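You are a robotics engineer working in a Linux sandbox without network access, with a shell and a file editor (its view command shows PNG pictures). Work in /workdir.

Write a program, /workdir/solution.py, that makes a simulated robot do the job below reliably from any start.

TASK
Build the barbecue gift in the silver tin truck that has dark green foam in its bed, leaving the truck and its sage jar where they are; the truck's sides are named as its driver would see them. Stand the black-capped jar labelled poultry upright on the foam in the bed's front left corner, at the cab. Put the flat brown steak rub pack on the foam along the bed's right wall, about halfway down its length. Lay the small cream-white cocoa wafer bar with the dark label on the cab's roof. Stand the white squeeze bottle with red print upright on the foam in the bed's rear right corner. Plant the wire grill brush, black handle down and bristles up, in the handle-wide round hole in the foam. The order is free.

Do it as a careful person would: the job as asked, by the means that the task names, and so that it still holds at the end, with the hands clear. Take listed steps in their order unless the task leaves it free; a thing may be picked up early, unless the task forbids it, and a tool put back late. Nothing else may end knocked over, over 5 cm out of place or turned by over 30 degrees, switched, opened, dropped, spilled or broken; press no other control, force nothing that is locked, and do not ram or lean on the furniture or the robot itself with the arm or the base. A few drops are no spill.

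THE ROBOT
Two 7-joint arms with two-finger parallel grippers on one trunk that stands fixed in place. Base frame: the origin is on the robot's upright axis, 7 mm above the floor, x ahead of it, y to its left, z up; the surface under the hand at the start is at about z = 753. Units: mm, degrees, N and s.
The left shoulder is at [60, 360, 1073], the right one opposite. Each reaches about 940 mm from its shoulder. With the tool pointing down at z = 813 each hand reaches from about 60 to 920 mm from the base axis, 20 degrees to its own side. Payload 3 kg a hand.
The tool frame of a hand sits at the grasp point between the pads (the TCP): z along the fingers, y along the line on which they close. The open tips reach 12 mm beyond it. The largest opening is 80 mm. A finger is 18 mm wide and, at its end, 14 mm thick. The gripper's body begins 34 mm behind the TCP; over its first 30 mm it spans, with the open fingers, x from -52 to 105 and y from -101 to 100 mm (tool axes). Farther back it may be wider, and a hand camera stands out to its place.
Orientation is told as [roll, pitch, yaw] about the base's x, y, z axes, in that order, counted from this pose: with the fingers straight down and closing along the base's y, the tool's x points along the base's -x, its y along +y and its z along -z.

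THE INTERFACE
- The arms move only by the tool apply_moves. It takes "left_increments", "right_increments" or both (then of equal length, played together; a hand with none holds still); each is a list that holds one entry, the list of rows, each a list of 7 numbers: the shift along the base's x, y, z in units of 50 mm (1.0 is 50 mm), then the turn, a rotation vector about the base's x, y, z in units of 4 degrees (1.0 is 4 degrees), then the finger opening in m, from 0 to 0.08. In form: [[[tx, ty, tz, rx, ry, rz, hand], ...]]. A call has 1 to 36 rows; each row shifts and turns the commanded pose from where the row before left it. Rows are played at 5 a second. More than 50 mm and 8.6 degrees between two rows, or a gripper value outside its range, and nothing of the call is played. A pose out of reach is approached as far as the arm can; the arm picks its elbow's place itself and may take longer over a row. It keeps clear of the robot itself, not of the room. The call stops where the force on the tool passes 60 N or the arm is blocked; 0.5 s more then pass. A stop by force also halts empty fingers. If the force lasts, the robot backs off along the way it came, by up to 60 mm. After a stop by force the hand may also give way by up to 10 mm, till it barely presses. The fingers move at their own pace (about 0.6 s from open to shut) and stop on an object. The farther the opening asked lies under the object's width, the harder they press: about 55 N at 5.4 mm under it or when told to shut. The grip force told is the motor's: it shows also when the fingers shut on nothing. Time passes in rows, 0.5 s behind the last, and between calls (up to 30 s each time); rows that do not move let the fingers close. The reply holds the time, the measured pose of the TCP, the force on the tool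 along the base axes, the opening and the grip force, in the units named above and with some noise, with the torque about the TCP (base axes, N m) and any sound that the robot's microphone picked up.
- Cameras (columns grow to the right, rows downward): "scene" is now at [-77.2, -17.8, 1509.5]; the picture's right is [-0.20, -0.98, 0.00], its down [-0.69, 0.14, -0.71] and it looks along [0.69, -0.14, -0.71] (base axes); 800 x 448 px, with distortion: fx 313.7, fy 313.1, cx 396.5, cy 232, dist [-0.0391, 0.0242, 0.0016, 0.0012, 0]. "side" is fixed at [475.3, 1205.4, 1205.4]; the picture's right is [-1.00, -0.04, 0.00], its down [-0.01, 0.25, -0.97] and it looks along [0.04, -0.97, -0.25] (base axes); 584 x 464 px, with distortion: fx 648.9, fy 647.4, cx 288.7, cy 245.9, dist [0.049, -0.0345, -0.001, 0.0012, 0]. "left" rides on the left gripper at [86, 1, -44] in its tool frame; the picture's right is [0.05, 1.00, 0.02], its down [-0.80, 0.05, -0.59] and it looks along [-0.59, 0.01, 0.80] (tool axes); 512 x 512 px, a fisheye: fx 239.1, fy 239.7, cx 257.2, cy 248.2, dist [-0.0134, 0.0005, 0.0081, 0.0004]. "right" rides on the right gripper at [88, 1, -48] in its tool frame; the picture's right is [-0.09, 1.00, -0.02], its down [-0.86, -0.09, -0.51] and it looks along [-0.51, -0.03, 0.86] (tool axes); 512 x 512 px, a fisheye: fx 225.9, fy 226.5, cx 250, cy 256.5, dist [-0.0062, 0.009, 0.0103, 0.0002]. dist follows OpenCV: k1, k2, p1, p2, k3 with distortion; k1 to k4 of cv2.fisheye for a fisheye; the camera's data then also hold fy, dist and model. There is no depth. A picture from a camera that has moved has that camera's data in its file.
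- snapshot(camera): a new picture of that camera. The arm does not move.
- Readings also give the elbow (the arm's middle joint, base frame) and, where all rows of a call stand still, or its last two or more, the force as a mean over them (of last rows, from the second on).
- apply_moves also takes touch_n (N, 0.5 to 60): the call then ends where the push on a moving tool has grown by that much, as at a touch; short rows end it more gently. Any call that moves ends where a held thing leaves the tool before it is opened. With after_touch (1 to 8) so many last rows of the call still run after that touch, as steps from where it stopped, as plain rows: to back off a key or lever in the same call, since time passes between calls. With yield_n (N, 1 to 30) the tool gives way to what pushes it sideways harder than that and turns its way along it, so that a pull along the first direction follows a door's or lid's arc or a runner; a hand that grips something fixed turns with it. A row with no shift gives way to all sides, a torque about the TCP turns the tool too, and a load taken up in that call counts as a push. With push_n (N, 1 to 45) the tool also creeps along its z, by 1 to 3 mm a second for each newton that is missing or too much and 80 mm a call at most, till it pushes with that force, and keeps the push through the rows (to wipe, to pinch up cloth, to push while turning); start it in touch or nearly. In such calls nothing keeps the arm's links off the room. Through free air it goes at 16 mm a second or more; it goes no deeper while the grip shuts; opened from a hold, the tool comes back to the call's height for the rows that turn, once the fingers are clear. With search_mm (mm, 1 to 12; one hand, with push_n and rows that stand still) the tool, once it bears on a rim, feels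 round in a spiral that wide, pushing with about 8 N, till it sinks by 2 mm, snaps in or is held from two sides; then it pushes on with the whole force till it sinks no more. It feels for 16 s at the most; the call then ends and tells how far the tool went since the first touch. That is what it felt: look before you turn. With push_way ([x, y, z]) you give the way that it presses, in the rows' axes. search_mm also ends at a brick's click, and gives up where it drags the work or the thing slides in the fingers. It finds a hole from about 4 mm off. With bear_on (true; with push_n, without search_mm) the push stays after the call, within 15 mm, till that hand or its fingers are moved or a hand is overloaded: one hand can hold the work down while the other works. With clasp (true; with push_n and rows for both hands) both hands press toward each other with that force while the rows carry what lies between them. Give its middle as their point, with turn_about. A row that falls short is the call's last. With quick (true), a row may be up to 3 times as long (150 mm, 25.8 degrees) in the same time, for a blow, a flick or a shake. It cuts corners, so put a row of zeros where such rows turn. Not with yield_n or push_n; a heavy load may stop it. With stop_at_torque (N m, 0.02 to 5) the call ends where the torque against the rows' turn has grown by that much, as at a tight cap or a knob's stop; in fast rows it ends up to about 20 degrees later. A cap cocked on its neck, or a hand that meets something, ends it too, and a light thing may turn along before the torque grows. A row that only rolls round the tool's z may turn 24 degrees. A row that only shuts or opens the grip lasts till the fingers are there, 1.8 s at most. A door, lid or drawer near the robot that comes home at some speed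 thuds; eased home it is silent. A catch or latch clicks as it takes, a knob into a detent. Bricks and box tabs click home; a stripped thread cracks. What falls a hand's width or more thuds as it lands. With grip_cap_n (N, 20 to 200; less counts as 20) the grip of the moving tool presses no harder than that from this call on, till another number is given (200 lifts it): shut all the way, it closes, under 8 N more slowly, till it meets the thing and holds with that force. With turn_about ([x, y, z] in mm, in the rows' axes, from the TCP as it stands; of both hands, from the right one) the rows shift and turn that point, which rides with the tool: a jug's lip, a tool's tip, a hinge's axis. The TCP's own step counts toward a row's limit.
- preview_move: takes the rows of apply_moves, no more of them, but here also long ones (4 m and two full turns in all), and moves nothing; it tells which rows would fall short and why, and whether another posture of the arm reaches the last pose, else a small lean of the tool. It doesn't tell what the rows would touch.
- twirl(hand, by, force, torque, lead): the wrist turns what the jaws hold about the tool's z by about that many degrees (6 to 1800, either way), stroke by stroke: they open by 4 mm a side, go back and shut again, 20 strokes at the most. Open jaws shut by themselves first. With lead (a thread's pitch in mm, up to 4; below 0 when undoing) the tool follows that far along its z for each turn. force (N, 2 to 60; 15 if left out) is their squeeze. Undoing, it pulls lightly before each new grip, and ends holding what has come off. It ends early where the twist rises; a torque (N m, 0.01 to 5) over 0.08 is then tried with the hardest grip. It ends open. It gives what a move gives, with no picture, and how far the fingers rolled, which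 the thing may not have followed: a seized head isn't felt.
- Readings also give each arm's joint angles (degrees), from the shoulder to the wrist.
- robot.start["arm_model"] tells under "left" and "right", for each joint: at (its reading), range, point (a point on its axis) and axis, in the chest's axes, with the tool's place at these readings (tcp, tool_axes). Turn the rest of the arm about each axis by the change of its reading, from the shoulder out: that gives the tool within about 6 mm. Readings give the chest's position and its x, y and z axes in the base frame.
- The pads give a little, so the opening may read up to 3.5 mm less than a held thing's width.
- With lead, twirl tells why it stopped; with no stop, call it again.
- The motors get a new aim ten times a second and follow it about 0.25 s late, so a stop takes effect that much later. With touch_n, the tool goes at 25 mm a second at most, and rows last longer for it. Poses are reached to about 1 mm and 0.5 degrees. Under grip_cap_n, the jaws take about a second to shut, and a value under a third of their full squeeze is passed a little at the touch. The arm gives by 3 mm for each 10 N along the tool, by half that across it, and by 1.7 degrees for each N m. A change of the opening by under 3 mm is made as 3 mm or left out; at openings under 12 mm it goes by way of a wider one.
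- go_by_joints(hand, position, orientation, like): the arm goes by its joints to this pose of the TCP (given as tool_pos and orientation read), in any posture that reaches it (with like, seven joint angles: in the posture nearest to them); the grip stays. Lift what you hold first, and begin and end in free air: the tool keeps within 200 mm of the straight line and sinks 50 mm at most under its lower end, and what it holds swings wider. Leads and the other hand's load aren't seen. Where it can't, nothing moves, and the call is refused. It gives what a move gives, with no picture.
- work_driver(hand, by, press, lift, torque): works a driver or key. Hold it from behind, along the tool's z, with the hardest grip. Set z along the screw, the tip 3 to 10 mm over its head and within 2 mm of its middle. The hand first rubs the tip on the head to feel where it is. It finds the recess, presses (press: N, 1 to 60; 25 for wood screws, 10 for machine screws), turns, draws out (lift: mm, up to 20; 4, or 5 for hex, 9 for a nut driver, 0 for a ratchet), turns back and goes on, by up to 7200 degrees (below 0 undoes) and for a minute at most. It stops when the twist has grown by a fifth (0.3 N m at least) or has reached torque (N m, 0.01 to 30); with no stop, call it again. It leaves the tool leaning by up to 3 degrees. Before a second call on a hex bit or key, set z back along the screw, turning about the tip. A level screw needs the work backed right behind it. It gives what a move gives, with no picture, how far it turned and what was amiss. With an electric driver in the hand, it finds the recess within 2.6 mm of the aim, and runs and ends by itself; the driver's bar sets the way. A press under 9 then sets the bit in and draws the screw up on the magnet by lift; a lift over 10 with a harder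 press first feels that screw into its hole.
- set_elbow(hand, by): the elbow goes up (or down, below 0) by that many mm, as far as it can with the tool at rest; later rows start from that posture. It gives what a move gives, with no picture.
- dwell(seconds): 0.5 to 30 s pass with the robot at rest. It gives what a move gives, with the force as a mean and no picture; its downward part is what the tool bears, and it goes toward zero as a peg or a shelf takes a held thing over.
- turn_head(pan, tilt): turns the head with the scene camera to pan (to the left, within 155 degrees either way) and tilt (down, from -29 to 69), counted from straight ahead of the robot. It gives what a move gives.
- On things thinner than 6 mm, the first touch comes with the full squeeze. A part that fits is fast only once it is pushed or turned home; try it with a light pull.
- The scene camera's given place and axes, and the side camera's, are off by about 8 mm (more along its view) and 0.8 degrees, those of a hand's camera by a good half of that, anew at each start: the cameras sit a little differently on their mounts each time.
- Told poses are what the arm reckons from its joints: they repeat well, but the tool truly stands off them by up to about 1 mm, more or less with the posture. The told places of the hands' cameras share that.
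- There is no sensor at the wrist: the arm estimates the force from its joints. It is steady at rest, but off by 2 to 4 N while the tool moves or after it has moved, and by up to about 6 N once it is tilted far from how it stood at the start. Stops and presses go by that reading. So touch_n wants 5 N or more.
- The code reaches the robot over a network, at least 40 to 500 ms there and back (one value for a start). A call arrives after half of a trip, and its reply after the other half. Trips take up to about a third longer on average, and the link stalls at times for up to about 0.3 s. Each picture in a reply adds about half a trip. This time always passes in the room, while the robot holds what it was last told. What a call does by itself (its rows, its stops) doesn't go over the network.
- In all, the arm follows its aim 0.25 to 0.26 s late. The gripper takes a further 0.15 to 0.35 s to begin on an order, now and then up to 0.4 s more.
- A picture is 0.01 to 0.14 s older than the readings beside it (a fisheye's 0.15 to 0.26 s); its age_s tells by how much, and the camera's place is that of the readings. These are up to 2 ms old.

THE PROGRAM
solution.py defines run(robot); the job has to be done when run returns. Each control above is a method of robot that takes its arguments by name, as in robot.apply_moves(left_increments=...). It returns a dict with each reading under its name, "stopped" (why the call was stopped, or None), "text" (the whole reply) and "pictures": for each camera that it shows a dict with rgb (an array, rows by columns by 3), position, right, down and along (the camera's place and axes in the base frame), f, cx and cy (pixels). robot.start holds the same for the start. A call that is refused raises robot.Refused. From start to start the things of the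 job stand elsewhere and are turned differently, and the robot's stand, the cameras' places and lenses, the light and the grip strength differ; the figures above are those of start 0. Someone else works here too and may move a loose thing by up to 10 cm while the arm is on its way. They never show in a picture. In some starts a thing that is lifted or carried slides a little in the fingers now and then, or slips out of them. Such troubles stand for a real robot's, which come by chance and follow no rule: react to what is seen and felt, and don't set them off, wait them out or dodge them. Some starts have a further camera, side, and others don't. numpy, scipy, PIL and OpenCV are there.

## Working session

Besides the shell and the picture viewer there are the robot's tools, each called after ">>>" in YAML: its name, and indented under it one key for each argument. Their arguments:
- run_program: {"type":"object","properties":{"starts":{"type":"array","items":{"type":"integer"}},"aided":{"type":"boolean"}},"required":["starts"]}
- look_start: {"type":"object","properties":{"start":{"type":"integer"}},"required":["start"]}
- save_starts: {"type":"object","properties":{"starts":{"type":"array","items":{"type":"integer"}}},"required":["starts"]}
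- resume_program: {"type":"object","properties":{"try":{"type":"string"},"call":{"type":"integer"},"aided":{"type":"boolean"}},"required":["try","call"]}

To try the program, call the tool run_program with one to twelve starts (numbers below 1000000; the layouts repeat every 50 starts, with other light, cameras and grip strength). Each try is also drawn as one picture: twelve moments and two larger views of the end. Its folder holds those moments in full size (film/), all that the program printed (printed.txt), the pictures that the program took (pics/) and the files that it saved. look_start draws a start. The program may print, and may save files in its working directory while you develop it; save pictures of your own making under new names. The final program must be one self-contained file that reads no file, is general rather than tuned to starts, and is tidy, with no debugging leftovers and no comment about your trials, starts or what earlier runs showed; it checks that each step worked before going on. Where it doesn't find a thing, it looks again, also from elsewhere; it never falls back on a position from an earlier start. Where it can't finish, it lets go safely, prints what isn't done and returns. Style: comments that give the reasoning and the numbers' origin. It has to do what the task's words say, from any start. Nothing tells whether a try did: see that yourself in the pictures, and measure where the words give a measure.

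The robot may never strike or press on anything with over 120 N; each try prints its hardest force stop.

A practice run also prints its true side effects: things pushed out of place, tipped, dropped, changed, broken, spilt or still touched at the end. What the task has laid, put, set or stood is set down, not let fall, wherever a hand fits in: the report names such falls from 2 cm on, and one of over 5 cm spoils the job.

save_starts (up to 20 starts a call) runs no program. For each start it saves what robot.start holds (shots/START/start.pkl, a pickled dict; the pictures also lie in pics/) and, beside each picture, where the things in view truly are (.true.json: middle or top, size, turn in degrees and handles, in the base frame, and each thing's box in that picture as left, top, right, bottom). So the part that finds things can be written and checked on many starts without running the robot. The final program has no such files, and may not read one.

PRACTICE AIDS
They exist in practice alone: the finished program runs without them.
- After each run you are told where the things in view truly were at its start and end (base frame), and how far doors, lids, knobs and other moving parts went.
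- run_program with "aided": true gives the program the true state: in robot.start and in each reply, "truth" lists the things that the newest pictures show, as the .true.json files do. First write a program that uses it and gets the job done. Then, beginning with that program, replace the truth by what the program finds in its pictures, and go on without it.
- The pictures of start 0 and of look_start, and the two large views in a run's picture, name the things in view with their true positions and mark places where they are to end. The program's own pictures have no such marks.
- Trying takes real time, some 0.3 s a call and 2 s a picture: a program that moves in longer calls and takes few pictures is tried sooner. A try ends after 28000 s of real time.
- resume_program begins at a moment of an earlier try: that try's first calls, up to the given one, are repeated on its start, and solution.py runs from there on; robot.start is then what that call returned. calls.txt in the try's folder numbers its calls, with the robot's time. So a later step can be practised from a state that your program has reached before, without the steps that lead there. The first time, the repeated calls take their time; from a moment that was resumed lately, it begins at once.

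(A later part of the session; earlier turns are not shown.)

```bash
cd /workdir && cat src/a_camera.py src/b_things.py
```

```text
import collections
import copy
import functools
import itertools

import cv2
import numpy as np
from scipy import ndimage, optimize
from scipy.spatial.transform import Rotation

UP = np.array([0.0, 0.0, 1.0])
TOOL_DOWN = np.diag([-1.0, 1.0, -1.0])      # the tool's axes at orientation [0, 0, 0]


# ----------------------------------------------------------------------------------------------
# Poses (4 x 4 matrices) and solids; mm and degrees throughout
# ----------------------------------------------------------------------------------------------

def turn(axis, angle):
    return Rotation.from_euler(axis, angle, degrees=True).as_matrix()


def pose(axes=np.eye(3), place=(0, 0, 0)):
    result = np.eye(4)
    result[:3, :3], result[:3, 3] = axes, place
    return result


def nudge(six):
    """The pose made of a shift and a rotation vector."""
    return pose(Rotation.from_rotvec(six[3:], degrees=True).as_matrix(), six[:3])


def shifted(frame, by):
    return pose(frame[:3, :3], frame[:3, 3] + by)


def at_height(frame, z):
    return shifted(frame, (z - frame[2, 3]) * UP)


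def turned(frame, about, yaw):
    return pose(turn("z", yaw), about) @ shifted(frame, -about)


def apply(frame, points):
    return np.asarray(points, float) @ frame[:3, :3].T + frame[:3, 3]


def inverse(frame):
    return pose(frame[:3, :3].T, -frame[:3, :3].T @ frame[:3, 3])


def unit(vectors):
    return vectors / (np.linalg.norm(vectors, axis=-1, keepdims=True) + 1e-12)


def heading(vector):
    return np.degrees(np.arctan2(vector[1], vector[0]))


def angle_between(a, b):
    return np.degrees(np.arccos(np.clip(unit(a) @ unit(b), -1, 1)))


def apart(a, b):
    """The distance and the angle between two poses."""
    angle = Rotation.from_matrix(a[:3, :3].T @ b[:3, :3]).magnitude()
    return np.linalg.norm(a[:3, 3] - b[:3, 3]), np.degrees(angle)


def lattice(xs, ys, zs):
    return np.array(list(itertools.product(xs, ys, zs)), float)


def circle(radius, z, count):
    angles = np.linspace(0, 2 * np.pi, count, endpoint=False)
    return np.c_[radius * np.cos(angles), radius * np.sin(angles), np.full(count, z)]


def loop(points):
    """The segments of a closed line."""
    return np.stack([points, np.roll(points, -1, 0)], 1)


def leaning(towards, tilt):
    """Tool axes with the fingers tilted from straight down towards a heading.

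    The camera is put on the upper side, where it is clear of the work and looks down on it.
    """
    return turn("z", towards) @ turn("y", -tilt) @ turn("z", 180) @ TOOL_DOWN


class Box:
    def __init__(self, xs, ys, zs):
        self.low, self.high = np.array([xs, ys, zs], float).T
        self.corners = lattice(xs, ys, zs)

    def distance(self, points):
        over = np.maximum(self.low - points, points - self.high)
        return np.linalg.norm(np.maximum(over, 0), axis=-1) + np.minimum(over.max(-1), 0)

    def span(self, eye, rays):
        """Where rays enter and leave it, in multiples of their length; a miss leaves before it enters."""
        a, b = (self.low - eye) / (rays + 1e-12), (self.high - eye) / (rays + 1e-12)
        return np.minimum(a, b).max(-1), np.maximum(a, b).min(-1)

    def skin(self, pitch=14):
        points = lattice(*[np.linspace(a, b, int((b - a) / pitch) + 2) for a, b in zip(self.low, self.high)])
        return points[self.distance(points) > -0.1]


class Cylinder:
    def __init__(self, radius, zs, at=(0, 0)):
        self.radius, self.zs, self.at = radius, zs, np.array(at, float)
        self.corners = np.vstack([self.ring(z, 48) for z in zs])

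    def ring(self, z, count):
        return circle(self.radius, z, count) + [*self.at, 0]

    def distance(self, points):
        out = np.linalg.norm(points[..., :2] - self.at, axis=-1) - self.radius
        over = np.maximum(self.zs[0] - points[..., 2], points[..., 2] - self.zs[1])
        return np.hypot(np.maximum(out, 0), np.maximum(over, 0)) + np.minimum(np.maximum(out, over), 0)

    def span(self, eye, rays):
        offset, flat = eye[:2] - self.at, (rays[..., :2] ** 2).sum(-1) + 1e-12
        middle = -(rays[..., :2] @ offset) / flat
        square = middle ** 2 - (offset @ offset - self.radius ** 2) / flat
        half = np.sign(square) * np.sqrt(np.abs(square))
        a, b = ((z - eye[2]) / (rays[..., 2] + 1e-12) for z in self.zs)
        return np.maximum(middle - half, np.minimum(a, b)), np.minimum(middle + half, np.maximum(a, b))

    def skin(self, pitch=14):
        heights = np.linspace(*self.zs, int(np.ptp(self.zs) / pitch) + 2)
        return np.vstack([self.ring(z, int(6.3 * self.radius / pitch) + 3) for z in heights])


class Barrel(Cylinder):
    """A cylinder whose outline follows a bulging profile of radii and heights."""

    def __init__(self, *profile):
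        super().__init__(max(profile)[0], (profile[0][1], profile[-1][1]))
        self.corners = np.vstack([circle(radius, z, 48) for radius, z in profile])


def hidden(solids, eye, points):
    """Which points have over 2 mm of a solid between them and the eye."""
    rays = points - eye
    result = np.zeros(points.shape[:-1], bool)
    for solid in solids:
        near, far = solid.span(eye, rays)
        result |= (np.minimum(far, 1) - np.maximum(near, 0)) * np.linalg.norm(rays, axis=-1) > 2
    return result


# ----------------------------------------------------------------------------------------------
# Cameras
# ----------------------------------------------------------------------------------------------

def sample(image, pixels, how=cv2.INTER_LINEAR):
    """The image's values at a two-dimensional array of pixels; zero outside."""
    return cv2.remap(image, pixels.astype(np.float32), None, how)


class View:
    """A picture of a hand's fisheye camera, with the tool's pose when it was taken."""

    def __init__(self, picture, tool, opening, mount):
        self.rgb, self.tool, self.opening, self.mount = picture["rgb"], tool, opening, mount
        axes = Rotation.from_matrix(np.array([picture[k] for k in ("right", "down", "along")]).T)
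        self.told = pose(axes.as_matrix(), picture["position"])
        self.focal = np.array([picture["f"], picture["fy"]])
        self.centre = np.array([picture["cx"], picture["cy"]])
        self.angles = np.linspace(0, 1.5, 400)
        self.radii = self.angles * np.polyval([*picture["dist"][::-1], 1], self.angles ** 2)

    @property
    def camera(self):
        return self.told @ self.mount.error

    @property
    def eye(self):
        return self.camera[:3, 3]

    def project(self, points):
        local = apply(inverse(self.camera), points)
        off_axis = np.hypot(local[..., 0], local[..., 1]) + 1e-9
        radius = np.interp(np.arctan2(off_axis, local[..., 2]), self.angles, self.radii)
        return local[..., :2] * (radius / off_axis)[..., None] * self.focal + self.centre

    def local_rays(self, pixels):
        flat = (np.asarray(pixels, float) - self.centre) / self.focal
        angle = np.interp(np.linalg.norm(flat, axis=-1), self.radii, self.angles)[..., None]
        return np.concatenate([unit(flat) * np.sin(angle), np.cos(angle)], -1)

    def open_sight(self):
        """1 where a pixel shows the room; 0 outside the lens's circle and on the hand itself."""
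        height, width = self.rgb.shape[:2]
        pixels = np.stack(np.meshgrid(np.arange(0.5, width, 2), np.arange(0.5, height, 2)), -1)
        camera = inverse(self.tool) @ self.camera
        hand = [Box((-20, 20), (-110, 110), (-110, -33))]
        for side in (-1, 1):
            for ys, zs in (((-1.5, 15.5), (-11, 13)), ((6, 22), (-17, -7)), ((8, 28), (-36, -15))):
                hand.append(Box((-11, 11), sorted(side * (self.opening / 2 + y) for y in ys), zs))
        own = hidden(hand, camera[:3, 3], apply(camera, 300 * self.local_rays(pixels)))
        radius = np.linalg.norm(pixels - self.centre, axis=-1)
        rim = np.percentile(radius[cv2.blur(self.rgb, (5, 5))[::2, ::2, 1] > 40], 99.7)
        return cv2.resize((~own & (radius < rim - 6)).astype(np.float32), (width, height))

    def white(self):
        """The table's colour: it fills most of the brighter part of every picture."""
        pixels = cv2.blur(self.rgb, (3, 3))[self.open_sight > 0.5][::7].astype(np.float32)
        light = pixels[pixels.sum(1) >= np.percentile(pixels.sum(1), 45)]
        unclipped = light[light.max(1) < 248]
        return np.median(unclipped if len(unclipped) > 300 else light, 0)

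    def shades(self):
        """The picture for finding edges. The root evens out the contrast of dark and light ones."""
        return np.sqrt(cv2.GaussianBlur(self.rgb / self.white, (0, 0), 0.7) + 0.03)

    def kinds(self):
        """Masks of the kinds of surface that tell the things apart.

        Brightness counts against the table nearby and hue as log ratios against its white, so that
        neither the light nor a camera's cast matters. The table's hue stays within about 0.15.
        """
        colour = cv2.GaussianBlur(self.rgb / self.white, (0, 0), 1.0)
        grey = colour.mean(2)
        nearby = cv2.morphologyEx(cv2.blur(grey, (7, 7)), cv2.MORPH_CLOSE, np.ones((81, 81)))
        light = grey / np.clip(cv2.blur(nearby, (31, 31)), 0.7, None)
        red, green, blue = np.moveaxis(np.log(colour + 0.05), 2, 0)
        warm, yellow = red - green, green - blue
        tint = np.hypot(warm, yellow)
        grain = cv2.blur(np.abs(grey - cv2.GaussianBlur(grey, (0, 0), 2.5)), (7, 7))
        table = np.float32((light > 0.62) & (tint < 0.2))
        yellower = yellow - cv2.blur(yellow * table, (71, 71)) / (cv2.blur(table, (71, 71)) + 0.01)
        masks = {
            "table": table,
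            "dark": (light < 0.48) & (tint < 0.3),
            "tin": (light < 0.8) & (tint < 0.2),
            "teal": (light < 0.66) & (warm < -0.17) & (np.abs(yellow) < 0.22),
            # By degrees, since the pack's gloss pales its brown when it is seen at a slant.
            "brown": np.clip((warm + yellow - 0.05) / 0.12, 0, 1) * (
                (light < 0.85) & (tint < 0.55) & (np.minimum(warm, yellow) > 0.3 * np.maximum(warm, yellow))),
            "black": np.clip((0.36 - light) / 0.12, 0, 1) * (tint < 0.3),     # darker than any shadow
            "ochre": np.clip((yellow - np.abs(warm) - 0.06) / 0.12, 0, 1),
            # The bottle's white is some 0.06 bluer than the table's; shadows are yellower.
            "bluish": np.clip((-yellow - 0.015) / 0.03, 0, 1) * (light > np.where(tint < 0.2, 0.3, 0.7)),
            # The bar's wrapper is some 0.05 yellower than the table round it.
            "cream": np.clip((yellower - 0.012) / 0.025, 0, 1) * (light > 0.75) * (tint < 0.15),
            "wiry": (grain > 0.025) & (tint < 0.2),
            "gaudy": tint > 0.3,
        }
        return {name: np.uint8(255 * self.open_sight * mask) for name, mask in masks.items()}

    def shows(self, kind, pixels):
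        """How surely each of the pixels shows this kind of surface, from 0 to 1."""
        return sample(self.kinds[kind], pixels) / np.float32(255)

    def edge_ways(self):
        """For each of 8 directions, where a sharp edge across it lies within 2 pixels."""
        grey = cv2.GaussianBlur(self.shades.mean(2), (0, 0), 1.0)
        dx, dy = cv2.Sobel(grey, -1, 1, 0) / 8, cv2.Sobel(grey, -1, 0, 1) / 8
        slope, way = np.hypot(dx, dy), np.arctan2(dy, dx)
        sharp = (slope > 0.005) & (slope > 1.25 * cv2.blur(slope, (9, 9)))      # shadows are soft
        return np.array([cv2.dilate((sharp & (np.abs(np.cos(way - k * np.pi / 8)) > 0.96)).astype(np.uint8),
                                    np.ones((3, 3))) for k in range(8)])

    def features(self):
        grey = (255 * (cv2.cvtColor(self.rgb, cv2.COLOR_RGB2GRAY) / 255) ** 0.7).astype(np.uint8)
        keys, descriptors = cv2.SIFT_create(contrastThreshold=0.015).detectAndCompute(grey, None)
        # OpenCV's SIFT doubles the picture first, which shifts its points by a quarter pixel.
        return self.local_rays(np.array([key.pt for key in keys]) - 0.25), descriptors


class Mount:
    """How a hand's camera truly sits, as a correction to its told pose."""
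    error = np.eye(4)


def calibrate(views):
    """Finds the mounts' errors: those under which the rays to one spot from two pictures meet."""
    pairs = []
    for (i, a), (j, b) in itertools.combinations(enumerate(views), 2):
        if np.linalg.norm(a.eye - b.eye) > 30:
            pairs += [(i, j, a.features[0][best.queryIdx], b.features[0][best.trainIdx])
                      for best, second in cv2.BFMatcher().knnMatch(a.features[1], b.features[1], k=2)
                      if best.distance < 0.8 * second.distance]
    first, second, ray_a, ray_b = (np.array(column) for column in zip(*pairs))
    told = np.array([view.told for view in views])
    mounts = list(dict.fromkeys(view.mount for view in views))
    owner = [mounts.index(view.mount) for view in views]

    def misses(unknowns):
        sixes = unknowns.reshape(-1, 6)
        cameras = told @ np.array([nudge(six) for six in sixes[owner] + sixes[len(mounts):]])
        a = np.einsum("nij,nj->ni", cameras[first, :3, :3], ray_a)
        b = np.einsum("nij,nj->ni", cameras[second, :3, :3], ray_b)
        base = cameras[second, :3, 3] - cameras[first, :3, 3]
        normal = np.cross(a, b)
        size = (normal ** 2).sum(1) + 1e-12
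        far = np.array([(np.cross(base, ray) * normal).sum(1) / size for ray in (b, a)])
        slant = np.hypot(*[np.linalg.norm(np.cross(base, ray), axis=1) for ray in (a, b)])
        return (base * normal).sum(1) / slant * views[0].focal[0], far.min(0) > 110

    # A mount is off by some 5 mm (more along its view) and half a degree, a told pose by a tenth of that.
    spread = np.r_[np.tile([5, 5, 9, 0.5, 0.5, 0.5], len(mounts)),
                   np.tile([0.4, 0.4, 0.4, 0.05, 0.05, 0.05], len(views))]
    unknowns = np.zeros(len(spread))
    for gate in (12, 4, 2, 1.2):        # pixels
        miss, beyond_hand = misses(unknowns)
        keep = beyond_hand & (np.abs(miss) < gate)
        unknowns = optimize.least_squares(
            lambda x: np.r_[np.arctan(misses(x)[0][keep] * 2 / gate) * gate / 2, 0.5 * x / spread],
            unknowns, x_scale=spread, max_nfev=6).x
    for mount, six in zip(mounts, unknowns.reshape(-1, 6)):
        mount.error = nudge(six)
from a_camera import *
# ----------------------------------------------------------------------------------------------
# The things. Each has its own frame: z up as it is to stand, the origin in the middle of its foot.
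# All sizes are measured on the things themselves.
# ----------------------------------------------------------------------------------------------

FOAM, RIM, ROOF = 48, 66, 121       # the truck's levels over the table
SLIDE = 16                          # a thing can slide down by nearly a finger's width and still be held


def grips(height, tilts, short=0.0):
    """Tool poses in a thing's frame: closing along its y, `short` before its axis."""
    return [pose(leaning(0, tilt), (-short, 0, height)) for tilt in tilts]


def from_either_end(height, short=0.0):
    """Grips from above on a lying thing, with the camera towards its top or its foot."""
    ends = pose(), pose(turn("x", 180), (0, 0, 2 * height))
    return [end @ grip for grip in grips(height, (95, 115), short) for end in ends]


def lying(half_thickness):
    """The pose of a thing that lies on its +x side."""
    return pose(turn("y", 90), (0, 0, half_thickness))


def rectangle(xs, ys, z):
    return loop(lattice(xs, ys, [z])[[0, 1, 3, 2]])


def dotted(segments, pitch=2.5):
    """Pairs of a point and a direction along segments."""
    starts, ends = np.moveaxis(np.asarray(segments, float), 1, 0)
    counts = np.maximum(1, np.round(np.linalg.norm(ends - starts, axis=1) / pitch)).astype(int)
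    owner = np.repeat(np.arange(len(counts)), counts)
    shares = (np.cumsum(counts)[owner] - np.arange(len(owner)) - 0.5) / counts[owner]
    runs = (ends - starts)[owner]
    return np.stack([starts[owner] + shares[:, None] * runs, unit(runs)], 1)


class Setback(Exception):
    """A step did not work out; the caller looks again and tries anew."""


class Thing:
    name = ""
    solids = []             # its shape, for keeping clear of it
    outlined = 1            # so many of the solids have the very outline that pictures show
    lines = None            # sharp lines on its upper side, to go by where the outline is faint
    is_round = False
    is_dark = True          # darker than the table, so its outline is known to be light outside
    is_faint = False        # nearly of the table's own colour, and not to be told from it in strong light
    middle = (0, 0, 0)
    rests = [pose()]        # the ways in which it may rest on the table, the usual one first
    lean = 0                # how freely a fit may tilt it, once it has been handled
    marks = {}              # kind of surface (its main one first): points where it shows
    side_marks = {}         # those to go by instead when it has fallen over
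    around = None           # points just outside it
    rough = None            # lines, one of which runs over a pattern that the thing's other end lacks
    least_merit = 0.35      # about midway between what it earns in pictures and what other things do
    step_back = 0           # how far the hand draws back for its first look before it takes the thing
    width = 0               # between the fingers
    play = 14               # how much wider they open to let go
    squeeze = 200           # the grip's cap, in N
    most_slide = SLIDE      # a touch so much too early still counts as standing in its place
    grips = []              # the best first
    lying_grips = []        # further ones that only serve to lay it down elsewhere
    goal = pose()           # in the truck's frame ...
    recess = 0              # ... so deep under the foam's top

    def __init__(self, where=None):
        self.pose = where
        self.handled = False
        self.placed = False     # it has been put in the truck ...
        self.confirmed = False  # ... and seen there afterwards
        self.astray = False     # it may be anywhere near its pose
        self.false_alarms = 0   # how often it was missed and then found where it had been

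    @property
    def place(self):
        return apply(self.pose, self.middle)

    @property
    def has_fallen(self):
        return all(abs(self.pose[2, 2] - other[2, 2]) > 0.5 for other in (self.rests[0], self.goal))

    @property
    def gape(self):
        """The opening with which the fingers come for it."""
        return min(80, self.width + 36)

    def doubt(self):
        """A picture doesn't show it at its pose. After two false alarms, that side just shows it badly."""
        if self.false_alarms < 2:
            self.astray = True
            raise Setback(f"the {self.name} isn't where it was")

    def grips_for(self, goal):
        return self.grips if goal[2, 2] > 0.9 else self.lying_grips + self.grips

    def marks_at(self, where):
        return self.side_marks if self.side_marks and where[2, 2] < 0.9 else self.marks

    def has_heading(self, where):
        return not self.is_round or where[2, 2] < 0.9

    def distance(self, points):
        local = apply(inverse(self.pose), points)
        return np.min([solid.distance(local) for solid in self.solids], 0)

    def contains(self, points):
        local = apply(inverse(self.pose), points)
        return any(solid.distance(local).min() < -5 for solid in self.solids[:self.outlined])

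    def hides(self, eye, points):
        return hidden(self.solids[:self.outlined], *(apply(inverse(self.pose), p) for p in (eye, points)))

    def skin(self):
        return np.vstack([solid.skin() for solid in self.solids])

    def spins(self):
        """The turns about its own z that make no difference to a grip."""
        return [pose(turn("z", angle)) for angle in range(0, 360, 15 if self.is_round else 180)]

    def edges(self, eye):
        """Points on the edges that a picture from the eye shows, each with the edge's direction."""
        if self.lines is None or eye[2] < 0:
            return self.outline(eye)
        dots = dotted(self.lines)
        return dots[~hidden(self.solids, eye, dots[:, 0] + 2 * UP)]

    def outline(self, eye):
        solids = self.solids[:self.outlined]
        parts = []
        for solid in solids:
            ahead = unit(solid.corners.mean(0) - eye)
            across = unit(np.cross(ahead, np.eye(3)[np.abs(ahead).argmin()]))
            flat = (solid.corners - eye) @ np.array([across, np.cross(ahead, across), ahead]).T
            hull = cv2.convexHull((1000 * flat[:, :2] / flat[:, 2:]).astype(np.float32), returnPoints=False)
            dots = dotted(loop(solid.corners[hull[:, 0]]))
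            parts.append(dots[~hidden([s for s in solids if s is not solid], eye, dots[:, 0])])
        return np.vstack(parts)

    def halo(self, eye):
        """Points 5 mm outside its outline."""
        dots = self.outline(eye)
        return dots[:, 0] + 5 * unit(np.cross(dots[:, 1], dots[:, 0] - eye))


class Truck(Thing):
    """The origin is under the round hole; x points to the cab and y to the driver's left."""
    name = "truck"
    solids = [Box((-112, 172), (-109, 57), (0, FOAM - 1)),                              # fenders and foam
              Box((61, 113), (-82, 30), (0, ROOF)), Box((113, 165), (-80, 28), (0, 85)),        # cab, hood
              Box((-108, 61), (-90, -82), (0, 62)), Box((-108, 61), (-95, -90), (0, RIM)),      # right wall
              Box((-109, -107), (-82, 30), (0, 64)),                                    # tailgate
              Box((-108, 61), (29, 43), (0, 64)), Box((-108, 36), (24, 48), (0, 79)),   # left wall, tufts
              Cylinder(22, (FOAM, 147), (-83, 2))]                                      # the sage jar
    outlined = len(solids)
    lines = np.vstack([
        rectangle((61.3, 112.8), (-82, 30.6), ROOF - 0.6),
        [[(-104, y, z), (56, y, z)] for y, z in ((-82.1, 61.6), (-95.4, RIM))],         # the flared right rim
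        [[(40, y, z), (58, y, z)] for y, z in ((29.2, 62.5), (42.7, RIM))],             # the left one
        [[(-108.2, -78, 64), (-108.2, 20, 64)]],                                        # the tailgate
        rectangle((-17.2, 23.1), (-48.1, -40), FOAM), [[(-26.2, 0, FOAM), (-26.2, 16, FOAM)]],  # slots
        loop(circle(12.4, FOAM - 0.4, 40))])                             # the round hole
    is_dark = False
    middle = (0, -26, FOAM)
    marks = {"dark": np.vstack([lattice((-95, -50, 0, 50), (-70, -40, -10), [56]), [[-83, 2, 136]] * 3]),
             "tin": np.vstack([lattice((72, 102), (-70, -26, 18), [112]), lattice([140], (-50, 0), [56])])}
    around = np.vstack([lattice([-130], (-70, -26, 18), [56]), lattice((-90, -20, 50), [-115], [56]),
                        lattice((-90, -30), [-80], [112]), lattice([87], (-105, 55), [112])])
    least_merit = 0.45
    touched = False         # since its pose was last taken


class Bar(Thing):
    name = "cocoa wafer bar"
    solids = [Box((-30, 30), (-11, 11), (3, 10)), *(Box(xs, (-13, 13), (6, 7)) for xs in ((-42.5, -29), (29, 42.5)))]
    outlined = 3
    lines = np.vstack([                                                                 # the label and its emblem
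        loop(np.array([(-13, -10, 12), (28, -10, 12), (36, -11, 7.5), (36, 11, 7.5), (28, 10, 12), (-9, 10, 12)])),
        loop(np.array([(-33, -8, 9), (-21, -7, 12), (-21, 7, 12), (-33, 8, 9)]))])
    is_dark = False
    middle = (0, 0, 6)
    face_down = pose(turn("x", 180), (0, 0, 13))
    rests = [pose(), face_down]
    marks = {"teal": np.vstack([lattice((-26, -6, 12, 31), (-5, 5), [11]), lattice((-6, 31), [0], [11])])}
    side_marks = {"cream": lattice((-35, -18, 0, 18, 35), (-6, 6), [4])}
    around = np.vstack([lattice((-26, 0, 30), (-19, 19), [9]), lattice((-49, 49), (-5, 5), [8])])
    least_merit = 0.5
    width = 28
    play = 10
    squeeze = 20
    grips = grips(16.5, (15, 25, 35))
    lying_grips = list(face_down @ grips)

    @property
    def goal(self):
        """Across the roof, on the face on which it lies."""
        return pose(turn("z", -90), (88, -28, ROOF)) @ self.rests[int(self.pose[2, 2] < 0)]


class Pack(Thing):
    name = "steak rub pack"
    solids = [Box((-5.5, 5.5), (-20, 20), (0, 85)), Box((-1.5, 1.5), (-20, 20), (80, 96))]
    outlined = 2
    middle = (0, 0, 48)
    rests = [pose(), lying(6), lying(20) @ pose(turn("z", 90))]
    marks = {"brown": np.vstack([lattice([0], (-14, 0, 14), (44, 60, 76, 88)), lattice([0], (-17, 17), [20])])}
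    around = np.vstack([lattice((-18, 18), (-9, 9), [76]), lattice([0], (-29, 29), (20, 76)),
                        lattice([0], (-10, 10), (-10, 112))])
    rough = [[(x, -14, z), (x, 14, z)] for x, z in ((-3, 3), (-3, 4.5))]       # speckles; the seal is plain
    squeeze = 20
    step_back = 160             # from straight above, its glossy faces just mirror the table
    most_slide = 11             # with 14 mm it would stand on the wall
    grips = grips(77, (25, 32, 40, 15)) + grips(76, (52, 62, 75, 88), 11)
    lying_grips = from_either_end(45, 12)
    goal = pose(turn("z", -90), (-12, -70, FOAM))       # 6 mm from the wall

    @property
    def is_on_edge(self):
        """Fallen on a long edge, it is taken by its faces."""
        return abs(self.pose[2, 1]) > 0.7

    @property
    def width(self):
        return 12 if self.is_on_edge else 40

    def grips_for(self, goal):
        return [pose(turn("z", 90 * self.is_on_edge)) @ grip for grip in super().grips_for(goal)]


class Jar(Thing):
    name = "poultry jar"
    solids = [Cylinder(21.5, (82, 96)), Cylinder(21, (1, 74))]
    outlined = 2
    is_round = True
    middle = (0, 0, 50)
    rests = [pose(), lying(21.5)]
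    marks = {"dark": np.vstack([circle(15, 88, 8), [[0, 0, 88], [0, 0, 12]]])}
    side_marks = {"black": lattice([-17], (-14, 0, 14), (85, 93)),                      # the cap
                  "ochre": lattice([-17], (-14, 0, 14), (57, 65))}                      # a band under the neck
    around = np.vstack([circle(32, 88, 8), circle(34, 44, 4), [[0, 0, 120]]])
    least_merit = 0.33
    width = 44
    grips = grips(88, (20, 30)) + grips(96, (20, 30, 40)) + grips(89, (70, 80))
    lying_grips = from_either_end(48, 2)
    goal = pose(place=(37.5, 1.8, 43))
    recess = 5


class Bottle(Thing):
    name = "squeeze bottle"
    solids = [Cylinder(26.5, (2, 153)), Cylinder(19, (158, 180)), Cylinder(4.5, (180, 216))]
    outlined = 3
    is_round = True
    is_dark = False
    middle = (0, 0, 80)
    rests = [pose(), lying(26.5)]
    marks = {"bluish": np.vstack([circle(14, z, 4) for z in (8, 40, 72, 104, 136, 168)])}
    around = np.vstack([*(circle(38, z, 8) for z in (30, 120)), [[0, 0, -14], [0, -30, 178], [0, 30, 178]]])
    is_faint = True
    lean = 0.4                  # it may come to rest 3 degrees off the upright
    least_merit = 0.47
    width = 53
    squeeze = 30
    grips = grips(140, (78, 86, 72), 2)       # with less tilt the camera would come to the nozzle
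    lying_grips = from_either_end(85, 2) + from_either_end(50, 2)
    goal = pose(place=(-77.8, -51.5, 45))
    recess = 3


class Brush(Thing):
    name = "grill brush"
    solids = [Barrel((11.3, 0), (13, 88), (11.8, 134)), Barrel((13, 134), (13, 157), (10, 160)),
              Box((-3, 3), (-28, 28), (160, 260)), Box((-12, 12), (-80, 80), (260, 350))]
    outlined = 2
    is_round = True
    middle = (0, 0, 80)
    rests = [lying(13)]
    marks = {"dark": lattice([0], (-5, 5), np.linspace(8, 152, 7)), "wiry": lattice([0], (-10, 10), (305, 325))}
    around = np.vstack([lattice([0], (-22, 22), (20, 80, 140)), lattice([0], (-7, 7), (-12, 176))])
    rough = [[(0, 6 * side, 170), (0, 18.5 * side, 232)] for side in (-1, 1)]      # the twisted stem
    least_merit = 0.4
    width = 26
    grips = grips(149, (80, 85, 76), 3)       # with less tilt its upper end would hide its foot from the camera
    lying_grips = from_either_end(145, 4) + from_either_end(100, 4)
    goal = pose(place=(0, 0, 17))
    recess = 31
```

```bash
cd /workdir && cat src/c_sight.py
```

```text
from b_things import *
# ----------------------------------------------------------------------------------------------
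# Finding things
# ----------------------------------------------------------------------------------------------

NEAREST, FARTHEST = 200, 1050       # what is nearer lies beside the trunk, what is farther is out of reach


def edges_near(view, thing, where, reach, screens, light_outside):
    """Pairs points of the thing's outline with the strongest edge within `reach` pixels of each.

    Gives the points (in the thing's frame), the outline's normals, the edges' pixels and weights.
    """
    dots = thing.edges(apply(inverse(where), view.eye))
    points = apply(where, dots[:, 0])
    pixels = view.project(points)
    shown = sample(view.open_sight, pixels[None])[0] > 0.99
    for screen in screens:
        shown &= ~screen.hides(view.eye, points)
    along = view.project(apply(where, dots[:, 0] + dots[:, 1])) - pixels
    scale = np.linalg.norm(along, axis=1)       # pixels to a mm of outline
    along = unit(along)
    normal = np.c_[along[:, 1], -along[:, 0]]
    steps = np.arange(-reach - 1, reach + 1.1, 0.5)
    across = pixels[:, None] + steps[:, None] * normal[:, None]
    profile = np.mean([sample(view.shades, across + k * along[:, None]) for k in (-1.5, 0, 1.5)], 0)
    slope = np.gradient(profile, 0.5, axis=1)
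    strength = ndimage.gaussian_filter1d(np.sqrt((slope ** 2).mean(2)), 1.0, axis=1)
    if light_outside:
        strength *= np.where(slope.sum(2) > 0, 1, 0.2)
    before, here, after = strength[:, :-2], strength[:, 1:-1], strength[:, 2:]
    peaks = here * (here >= before) * (here > after) * (sample(view.open_sight, across)[:, 1:-1] > 0.99)
    best = np.arange(len(dots)), np.argmax(np.sqrt(peaks) * np.exp(-0.7 * (steps[1:-1] / reach) ** 2), 1)
    bend = np.minimum(before[best] - 2 * here[best] + after[best], -1e-9)
    offset = steps[1:-1][best[1]] + np.clip(0.25 * (before[best] - after[best]) / bend, -0.25, 0.25)
    # The grain's slopes stay under about 0.004; one of 0.015 is an edge beyond doubt.
    sure = np.clip((peaks[best] - 0.004) / 0.011, 0, 1)
    columns = dots[:, 0], normal, pixels + offset[:, None] * normal, sure, np.minimum(scale, 1.5)
    return [column[shown] for column in columns]


def fit(thing, where, views, spread, screens=(), pivot=None, reaches=(7, 5, 3, 2, 2), on_table=True):
    """Moves a pose till the thing's outline lies on the pictures' edges.

    `spread` is how far it may shift along and turn about the axes of `pivot` (by default the
    base's, at the thing's middle). Gives the pose and the share of the outline that has an edge.
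    """
    pivot = pose(place=apply(where, thing.middle)) if pivot is None else pivot
    spread, start, change = np.array(spread, float), inverse(pivot) @ where, np.zeros(6)
    for reach in reaches:
        found = [edges_near(view, thing, where, reach, screens, on_table and thing.is_dark) for view in views]
        sure, length = (np.concatenate([columns[k] for columns in found]) for k in (3, 4))
        if length.sum() < 12:
            return where, 0.0

        def misses(x):
            trial = pivot @ nudge(x * spread) @ start
            return np.concatenate([((view.project(apply(trial, points)) - edges) * normals).sum(1)
                                   for view, (points, normals, edges, _, _) in zip(views, found)])

        miss = misses(change)
        effect = np.array([misses(change + 0.01 * step) - miss for step in np.eye(6)]).T / 0.01
        for _ in range(6):
            weight = sure * length / (1 + (3 * miss / reach) ** 2) ** 2
            step = -np.linalg.solve((effect.T * weight) @ effect + np.eye(6), (effect.T * weight) @ miss + change)
            change, miss = change + step, miss + effect @ step
        where = pivot @ nudge(change * spread) @ start
    return where, float((np.sqrt(sure) * length * (np.abs(miss) < 1.3)).sum() / length.sum())


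def likeness(thing, where, views, screens=()):
    """How far the pictures show the thing's colour inside its outline and another just outside."""
    kind, marks = next(iter(thing.marks_at(where).items()))
    sums = np.zeros((2, 2))
    for view in views:
        eye = apply(inverse(where), view.eye)
        for row, points in zip(sums, (apply(where, marks), apply(where, thing.halo(eye)))):
            pixels = view.project(points)[None]
            shown = sample(view.open_sight, pixels)[0] / (eye @ eye)        # near pictures count most
            for screen in screens:
                shown *= ~screen.hides(view.eye, points)
            row += (shown * view.shows(kind, pixels)[0]).sum(), shown.sum()
    inside, outside = sums[:, 0] / (sums[:, 1] + 1e-9)
    if thing.is_faint:      # its sunny side lacks the tint, so a single picture can't rule it out
        return np.clip((inside - outside) / 0.3, 0.4 * (len(views) == 1), 1)
    return inside * (1 - outside) ** 2


def roughness(thing, where, views):
    """How much the brightness flickers all along one of the thing's rough lines."""
    if not thing.rough or where[2, 2] > 0.9:
        return 1.0
    points = apply(where, [np.linspace(start, end, 48) for start, end in thing.rough])
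    flicker, count = 0, 1e-9
    for view in views:
        pixels = view.project(points)
        grey = sample(view.shades, pixels).mean(2)
        shown = ndimage.minimum_filter1d(sample(view.open_sight, pixels), 9) / ((points - view.eye) ** 2).sum(2)
        flicker += np.minimum(np.abs(grey - ndimage.gaussian_filter1d(grey, 3)), 0.03) * shown
        count += shown
    return np.percentile(ndimage.uniform_filter1d(flicker / count, 5), 20, axis=1).max()


def judge(thing, guess, views, screens):
    """Fits a guess along the table. Gives its merit, from 0 to 1, and the pose."""
    is_truck = isinstance(thing, Truck)     # it tells the table's height, and its ends swing far
    lean = thing.lean if thing.handled and guess[2, 2] > 0.9 else 0
    spread = 10, 10, 10 * (is_truck and len(views) > 3), lean, lean, 10 * thing.has_heading(guess)
    where, edged = fit(thing, guess, views, spread, screens, reaches=(12, 9) * is_truck + (7, 5, 3, 2, 2))
    inner = apply(where, np.vstack([thing.middle, (0, 0, 8), *thing.marks.values()]))
    if any(other.contains(inner) for other in screens if not (other.placed or thing.placed)):
        return 0.0, where                   # two things can't be in one place
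    return edged * np.sqrt(likeness(thing, where, views, screens)), where


def fit_in_hand(thing, hold, view):
    """How a thing sits in the fingers. It can only slide along the pads and turn between them.

    Gives the share of its outline that has an edge, and its pose in the tool's frame.
    """
    trials = []
    for tilt, drop in itertools.product(range(-40, 13, 2), (-9, -4.5, 0, 4.5)):
        guess = view.tool @ pose(turn("y", tilt)) @ hold @ pose(place=drop * UP)
        where, edged = fit(thing, guess, [view], (2, 0.5, 2, 0.5, 2, 0.5), pivot=view.tool, reaches=(9, 5, 3, 2),
                           on_table=False)
        eye = apply(inverse(where), view.eye)
        around = thing.halo(eye)
        pixels = view.project(apply(where, around[~hidden(thing.solids[:2], eye, 3 * around - 2 * eye)]))[None]
        bare = view.shows("table", pixels).sum() / (sample(view.open_sight, pixels).sum() + 20)
        trials.append((edged * np.sqrt(bare), inverse(view.tool) @ where))
    edged, found = max(trials, key=merit_of)
    # The camera looks along it, and so can't tell how far it has slid lengthwise; the touch will.
    return edged, found @ pose(place=(inverse(found) - inverse(hold))[2, 3] * UP)


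def foot_shift(hold, before, after):
    """About how far the held brush's foot has moved between two pictures.

    It goes by the stem's twists, where they show against the handle's end. The foot is 5 times as
    far from the fingers.
    """
    pitch, rim = 0.2, 12
    points = apply(hold, lattice([0], pitch * np.arange(-60, 60), np.arange(158, 180, pitch))).reshape(120, -1, 3)
    patches = [sample(view.shades, before.project(apply(before.tool, points))).mean(2) for view in (before, after)]
    old, new = (patch - cv2.GaussianBlur(patch, (25, 1), 4) for patch in patches)
    best = cv2.minMaxLoc(cv2.matchTemplate(old, new[rim:-rim, rim:-rim], cv2.TM_CCOEFF_NORMED))[3]
    return 5 * pitch * np.linalg.norm(np.subtract(best, rim))


class Survey:
    """What several pictures agree on, level by level over the table."""
    PITCH = 4.0

    def __init__(self, views, table, middle=(580, 30), radius=720):
        self.views, self.table = views, table
        # The grid goes on beyond the radius, as the brush does beyond its middle, but not beyond the table.
        axes = [np.arange(m - h, m + h, self.PITCH) for m, h in zip(middle, np.minimum(radius + 260, (520, 720)))]
        self.grid = np.stack(np.meshgrid(*axes, [table], indexing="ij"), -1)[:, :, 0]
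        x, y, _ = np.moveaxis(self.grid, 2, 0)
        self.within = (np.hypot(x - middle[0], y - middle[1]) < radius) & (x > NEAREST) & (np.hypot(x, y) < FARTHEST)
        self.levels = {}

    def coverage(self, points):
        """How well points are seen, from 0 to 1: a few glimpses may match anything by chance."""
        seen = sum(sample(view.open_sight, view.project(points)) for view in self.views)
        return np.minimum(1, seen / min(3, 0.7 * len(self.views)))

    def level(self, height, kind):
        """The share of the pictures that show this kind of surface at each point of the grid."""
        height = self.PITCH * round(height / self.PITCH)
        if (height, kind) not in self.levels:
            count, total = 0.5, 0
            for view in self.views:
                pixels = view.project(self.grid + height * UP)
                count, total = count + sample(view.open_sight, pixels), total + view.shows(kind, pixels)
            self.levels[height, kind] = total / count
        return self.levels[height, kind]

    def score_marks(self, thing, attitude):
        """How well the thing's marks fit at each point of the grid."""
        def shares(kind, points):
            return [np.roll(self.level(z, kind), (round(-x / self.PITCH), round(-y / self.PITCH)), (0, 1))
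                    for x, y, z in apply(attitude, points) if z > 0]

        marks, around = thing.marks_at(attitude), thing.around
        if attitude[2, 2] < 0.9:        # a point just over a lying thing has it behind in every picture
            around = around[np.abs((around - thing.middle) @ attitude[2, :3]) < 10]
        main, *others = (np.mean(shares(kind, points), 0) for kind, points in marks.items())
        # Something larger of the same colour shows it at one of the points around, at least.
        score = np.maximum(0, main - 0.7 * np.max(shares(next(iter(marks)), around), 0))
        return score * np.prod(others, 0) * np.mean(shares("table", around), 0)

    def score_flanks(self, thing, attitude):
        """For a cylinder of the table's own colour: how much of its two flanks shows as an edge."""
        body = thing.solids[0]
        axis = apply(attitude, lattice([0], [0], np.linspace(body.zs[0] + 12, body.zs[1] - 8, 6)))
        white, grey, dark = (self.level(axis[3, 2], kind) for kind in ("table", "tin", "dark"))
        likely = self.within & (np.maximum(white, grey) - dark > 0.35)
        centres = self.grid[likely][:, None] + axis
        hits, count = 0, 0
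        for view in self.views:
            across = body.radius * unit(np.cross(centres[:, :1] - view.eye, attitude[:3, 2]))
            for flank in (centres + across, centres - across):
                pixels = view.project(flank)
                run = pixels[:, -1] - pixels[:, 0]
                way = np.round(np.arctan2(run[:, 0], -run[:, 1]) * 8 / np.pi).astype(int) % 8
                columns, rows = np.moveaxis(np.clip(np.round(pixels).astype(int), 0, min(view.rgb.shape[:2]) - 1), 2, 0)
                weight = view.open_sight[rows, columns] * np.minimum(1, np.linalg.norm(run, axis=1) / 50)[:, None]
                hits = hits + (view.edge_ways[way[:, None], rows, columns] * weight).sum(1)
                count = count + weight.sum(1)
        score = np.zeros(likely.shape, np.float32)
        score[likely] = hits / (count + 8)
        return score

    def guesses(self, thing, rest, score, count):
        """The likeliest poses of a thing that rests in a given way, at least 30 mm apart."""
        rest = shifted(rest, apply(rest, thing.middle) * [-1, -1, 0])
        yaws = np.arange(0, 360, 5) if thing.has_heading(rest) else [0]
        attitudes = [pose(turn("z", yaw)) @ rest for yaw in yaws]
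        scores = np.array([score(thing, attitude) for attitude in attitudes])
        scores = ndimage.uniform_filter(scores, (3, 1, 1), mode="wrap")
        best = cv2.GaussianBlur(scores.max(0), (0, 0), 0.6) * self.within * self.coverage(self.grid + 40 * UP) ** 2
        best *= best == ndimage.maximum_filter(best, 5)     # a wide patch is not to use up all the guesses
        for _ in range(count):
            at = np.unravel_index(best.argmax(), best.shape)
            if best[at] > 0:
                yield shifted(attitudes[scores[:, at[0], at[1]].argmax()], self.grid[at])
            best[np.linalg.norm(self.grid - self.grid[at], axis=-1) < 30] = 0

    def sightings(self, thing, screens, rests, count=4):
        """Pairs of merit and pose for all that looks like the thing, the best first."""
        def judged(guess, yaw=0, along=0, across=0):
            guess = turned(guess, apply(guess, thing.middle), yaw) @ pose(place=along * lengthwise + [0, across, 0])
            merit, where = judge(thing, guess, self.views, screens)
            return merit * self.coverage(apply(where, skin)[None]).mean(), where

        def polished(best):
            """A fit may have caught on a shadow's edge or slid along a flank, so it is tried from all round."""
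            changes = [(yaw,) for yaw in (-20, -8, 8, 20)]
            if best[1][2, :3] @ lengthwise < 0.9:
                changes += [(0, along) for along in (-22, -11, 11, 22)] + [(0, 0, across) for across in (-7, 7)]
            for _ in range(2):
                best = max([best] + [judged(best[1], *change) for change in changes], key=merit_of)
            return best

        skin = thing.skin()
        lengthwise = np.eye(3)[np.ptp(skin, axis=0).argmax()]
        scores = [self.score_marks] + [self.score_flanks] * thing.is_faint
        guesses = [guess for rest, score in itertools.product(rests, scores)
                   for guess in self.guesses(thing, rest, score, count)]
        found = []
        for best in sorted(map(judged, guesses), key=merit_of, reverse=True):
            if best[0] < 0.5 * thing.least_merit or any(
                    np.linalg.norm(apply(best[1] - other, thing.middle)) < 40 and np.allclose(other[2], best[1][2], atol=0.5)
                    for _, other in found):
                continue
            if thing.has_heading(best[1]):
                best = polished(best)
                best = max(best, polished(judged(best[1], 180)),        # the marks may mistake one end for the other
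                           key=lambda way: way[0] ** 4 * roughness(thing, way[1], self.views))
            found.append(best)
        return sorted((entry for entry in found if entry[0] > thing.least_merit), key=merit_of, reverse=True)


def merit_of(sighting):
    return sighting[0]


class Clutter:
    """The other things on the table, which are colourful: the space that is so in most pictures."""
    CELL = 2 * Survey.PITCH
    # The far right of the table has a black glue gun and a clear glass of glue sticks, which no colour gives away.
    GLUE_CORNER = Box((570, 900), (-1000, -470), (-1, 115))

    def __init__(self, survey, things):
        heights = np.arange(0, 130, self.CELL)
        self.cells = cells = survey.grid[::2, ::2, None] + heights[:, None] * UP
        full = np.dstack([survey.level(z, "gaudy")[::2, ::2] > 0.66 for z in heights])
        full = np.logical_and.accumulate(full, axis=2)          # nothing floats
        bare = cv2.medianBlur(survey.level(0, "table"), 5)[::2, ::2] > 0.45
        for thing in things:
            full &= thing.distance(cells) > 14
        self.fill(full | (self.GLUE_CORNER.distance(cells - survey.table * UP) < 0))
        self.ground = cells[:, :, 0]
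        self.elbow_room = ndimage.distance_transform_edt(np.pad(bare, 1), self.CELL)[1:-1, 1:-1]

    def fill(self, full):
        self.full = full
        self.gaps = ndimage.distance_transform_edt(~np.pad(full, ((0, 0), (0, 0), (0, 22))), self.CELL)

    def flatten_round(self, thing):
        """Pictures from above can't tell a sheet from a mound; round a thing, the fingers' touch may have to."""
        self.fill(self.full & (thing.distance(self.cells) > 70))

    def distance(self, points):
        return ndimage.map_coordinates(self.gaps, self.cells_at(points), order=1, mode="nearest")

    def share_under(self, points):
        """The share of the points that are over clutter."""
        return np.mean(self.distance(points * [1, 1, 0]) < self.CELL)

    def room_at(self, points):
        """How far the bare table reaches round the spot under each point."""
        return ndimage.map_coordinates(self.elbow_room, self.cells_at(points)[:2], order=1)

    def cells_at(self, points):
        return np.moveaxis((points - self.ground[0, 0]) / self.CELL, -1, 0)


# The lines of print on a jar's label: height on the jar, size of the small letters, length and blackness.
COMMON_PRINT = [(55.5, 3, 28, 0.8), (23.5, 3, 19, 0.9)]     # the brand and three leaves
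LABELS = {"Poultry Seasoning": [(43.5, 4, 23, 1), (35.5, 4, 32, 1)],
          "Garlic Powder": [(43, 5, 26, 1), (32, 5, 32, 1)],
          "Smoked Paprika": [(43.5, 5, 32, 1), (33, 5, 32, 1)]}


def unrolled(jar, view, bearings, heights):
    """The brightness of the jar's side, laid flat, and how squarely each spot of it is seen."""
    angle, height = np.meshgrid(np.radians(bearings), heights)
    outward = np.dstack([np.cos(angle), np.sin(angle), 0 * angle])
    points = jar.pose[:3, 3] + 21.2 * outward + height[..., None] * UP
    pixels = view.project(points)
    facing = (unit(view.eye - points) * outward).sum(2) * sample(view.open_sight, pixels)
    return sample(view.rgb / view.white, pixels, cv2.INTER_CUBIC).mean(2), facing


def label_bearing(jar, views):
    """Where the white label, 115 degrees of the dark jar's round, most likely faces."""
    bearings = np.arange(0, 360, 3)
    light, count = 0.4 * 0.01, 0.01     # a side that no picture shows counts as middling grey
    for view in views:
        grey, facing = unrolled(jar, view, bearings, np.arange(22, 62, 4))
        weight = np.maximum(0, facing - 0.25) * (300 / np.linalg.norm(view.eye - jar.place)) ** 2
        light, count = light + (np.minimum(grey, 0.6) * weight).mean(0), count + weight.mean(0)
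    return bearings[ndimage.uniform_filter1d(light / count, 115 // 3, mode="wrap").argmax()]


def reads_poultry(jar, view):
    """How much better the label's print matches "Poultry Seasoning" than the other jars' names.

    Single letters blur, but the lines' lengths and spacing tell the names apart: the right one
    gives about 0.1 and a wrong one about -0.2. Where no label is legible, it gives 0.
    """
    pitch = 0.5
    seen_from = heading(view.eye - jar.place)
    grey, _ = unrolled(jar, view, seen_from + np.degrees(np.arange(-34, 34, pitch) / 21.2), np.arange(8, 72, pitch))
    grey = cv2.GaussianBlur(grey, (0, 0), 1)
    paper = cv2.morphologyEx(grey, cv2.MORPH_CLOSE, np.ones((19, 5)))
    ink = cv2.GaussianBlur(1 - grey / (paper + 0.01), (0, 0), 3, sigmaY=1).astype(np.float32)
    matches = {}
    for name, lines in LABELS.items():
        for stretch, slant in itertools.product((0.94, 1, 1.06), (-0.06, 0, 0.06)):     # the jar's place is a little off
            along, up = np.meshgrid(np.arange(-19, 19.1, pitch), np.arange(20, 60, pitch))
            up = 40 + (up - 40) * stretch + slant * along
            layout = sum(density * (np.abs(along) < length / 2) * (np.abs(up - z) < size / 2)
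                         for z, size, length, density in [*lines, *COMMON_PRINT])
            layout = cv2.GaussianBlur(layout.astype(np.float32), (0, 0), 3, sigmaY=2)
            matches[name] = max(matches.get(name, 0), cv2.matchTemplate(ink, layout, cv2.TM_CCOEFF_NORMED).max())
    is_legible = max(matches.values()) > 0.72
    return is_legible * (matches.pop("Poultry Seasoning") - max(matches.values()))
```

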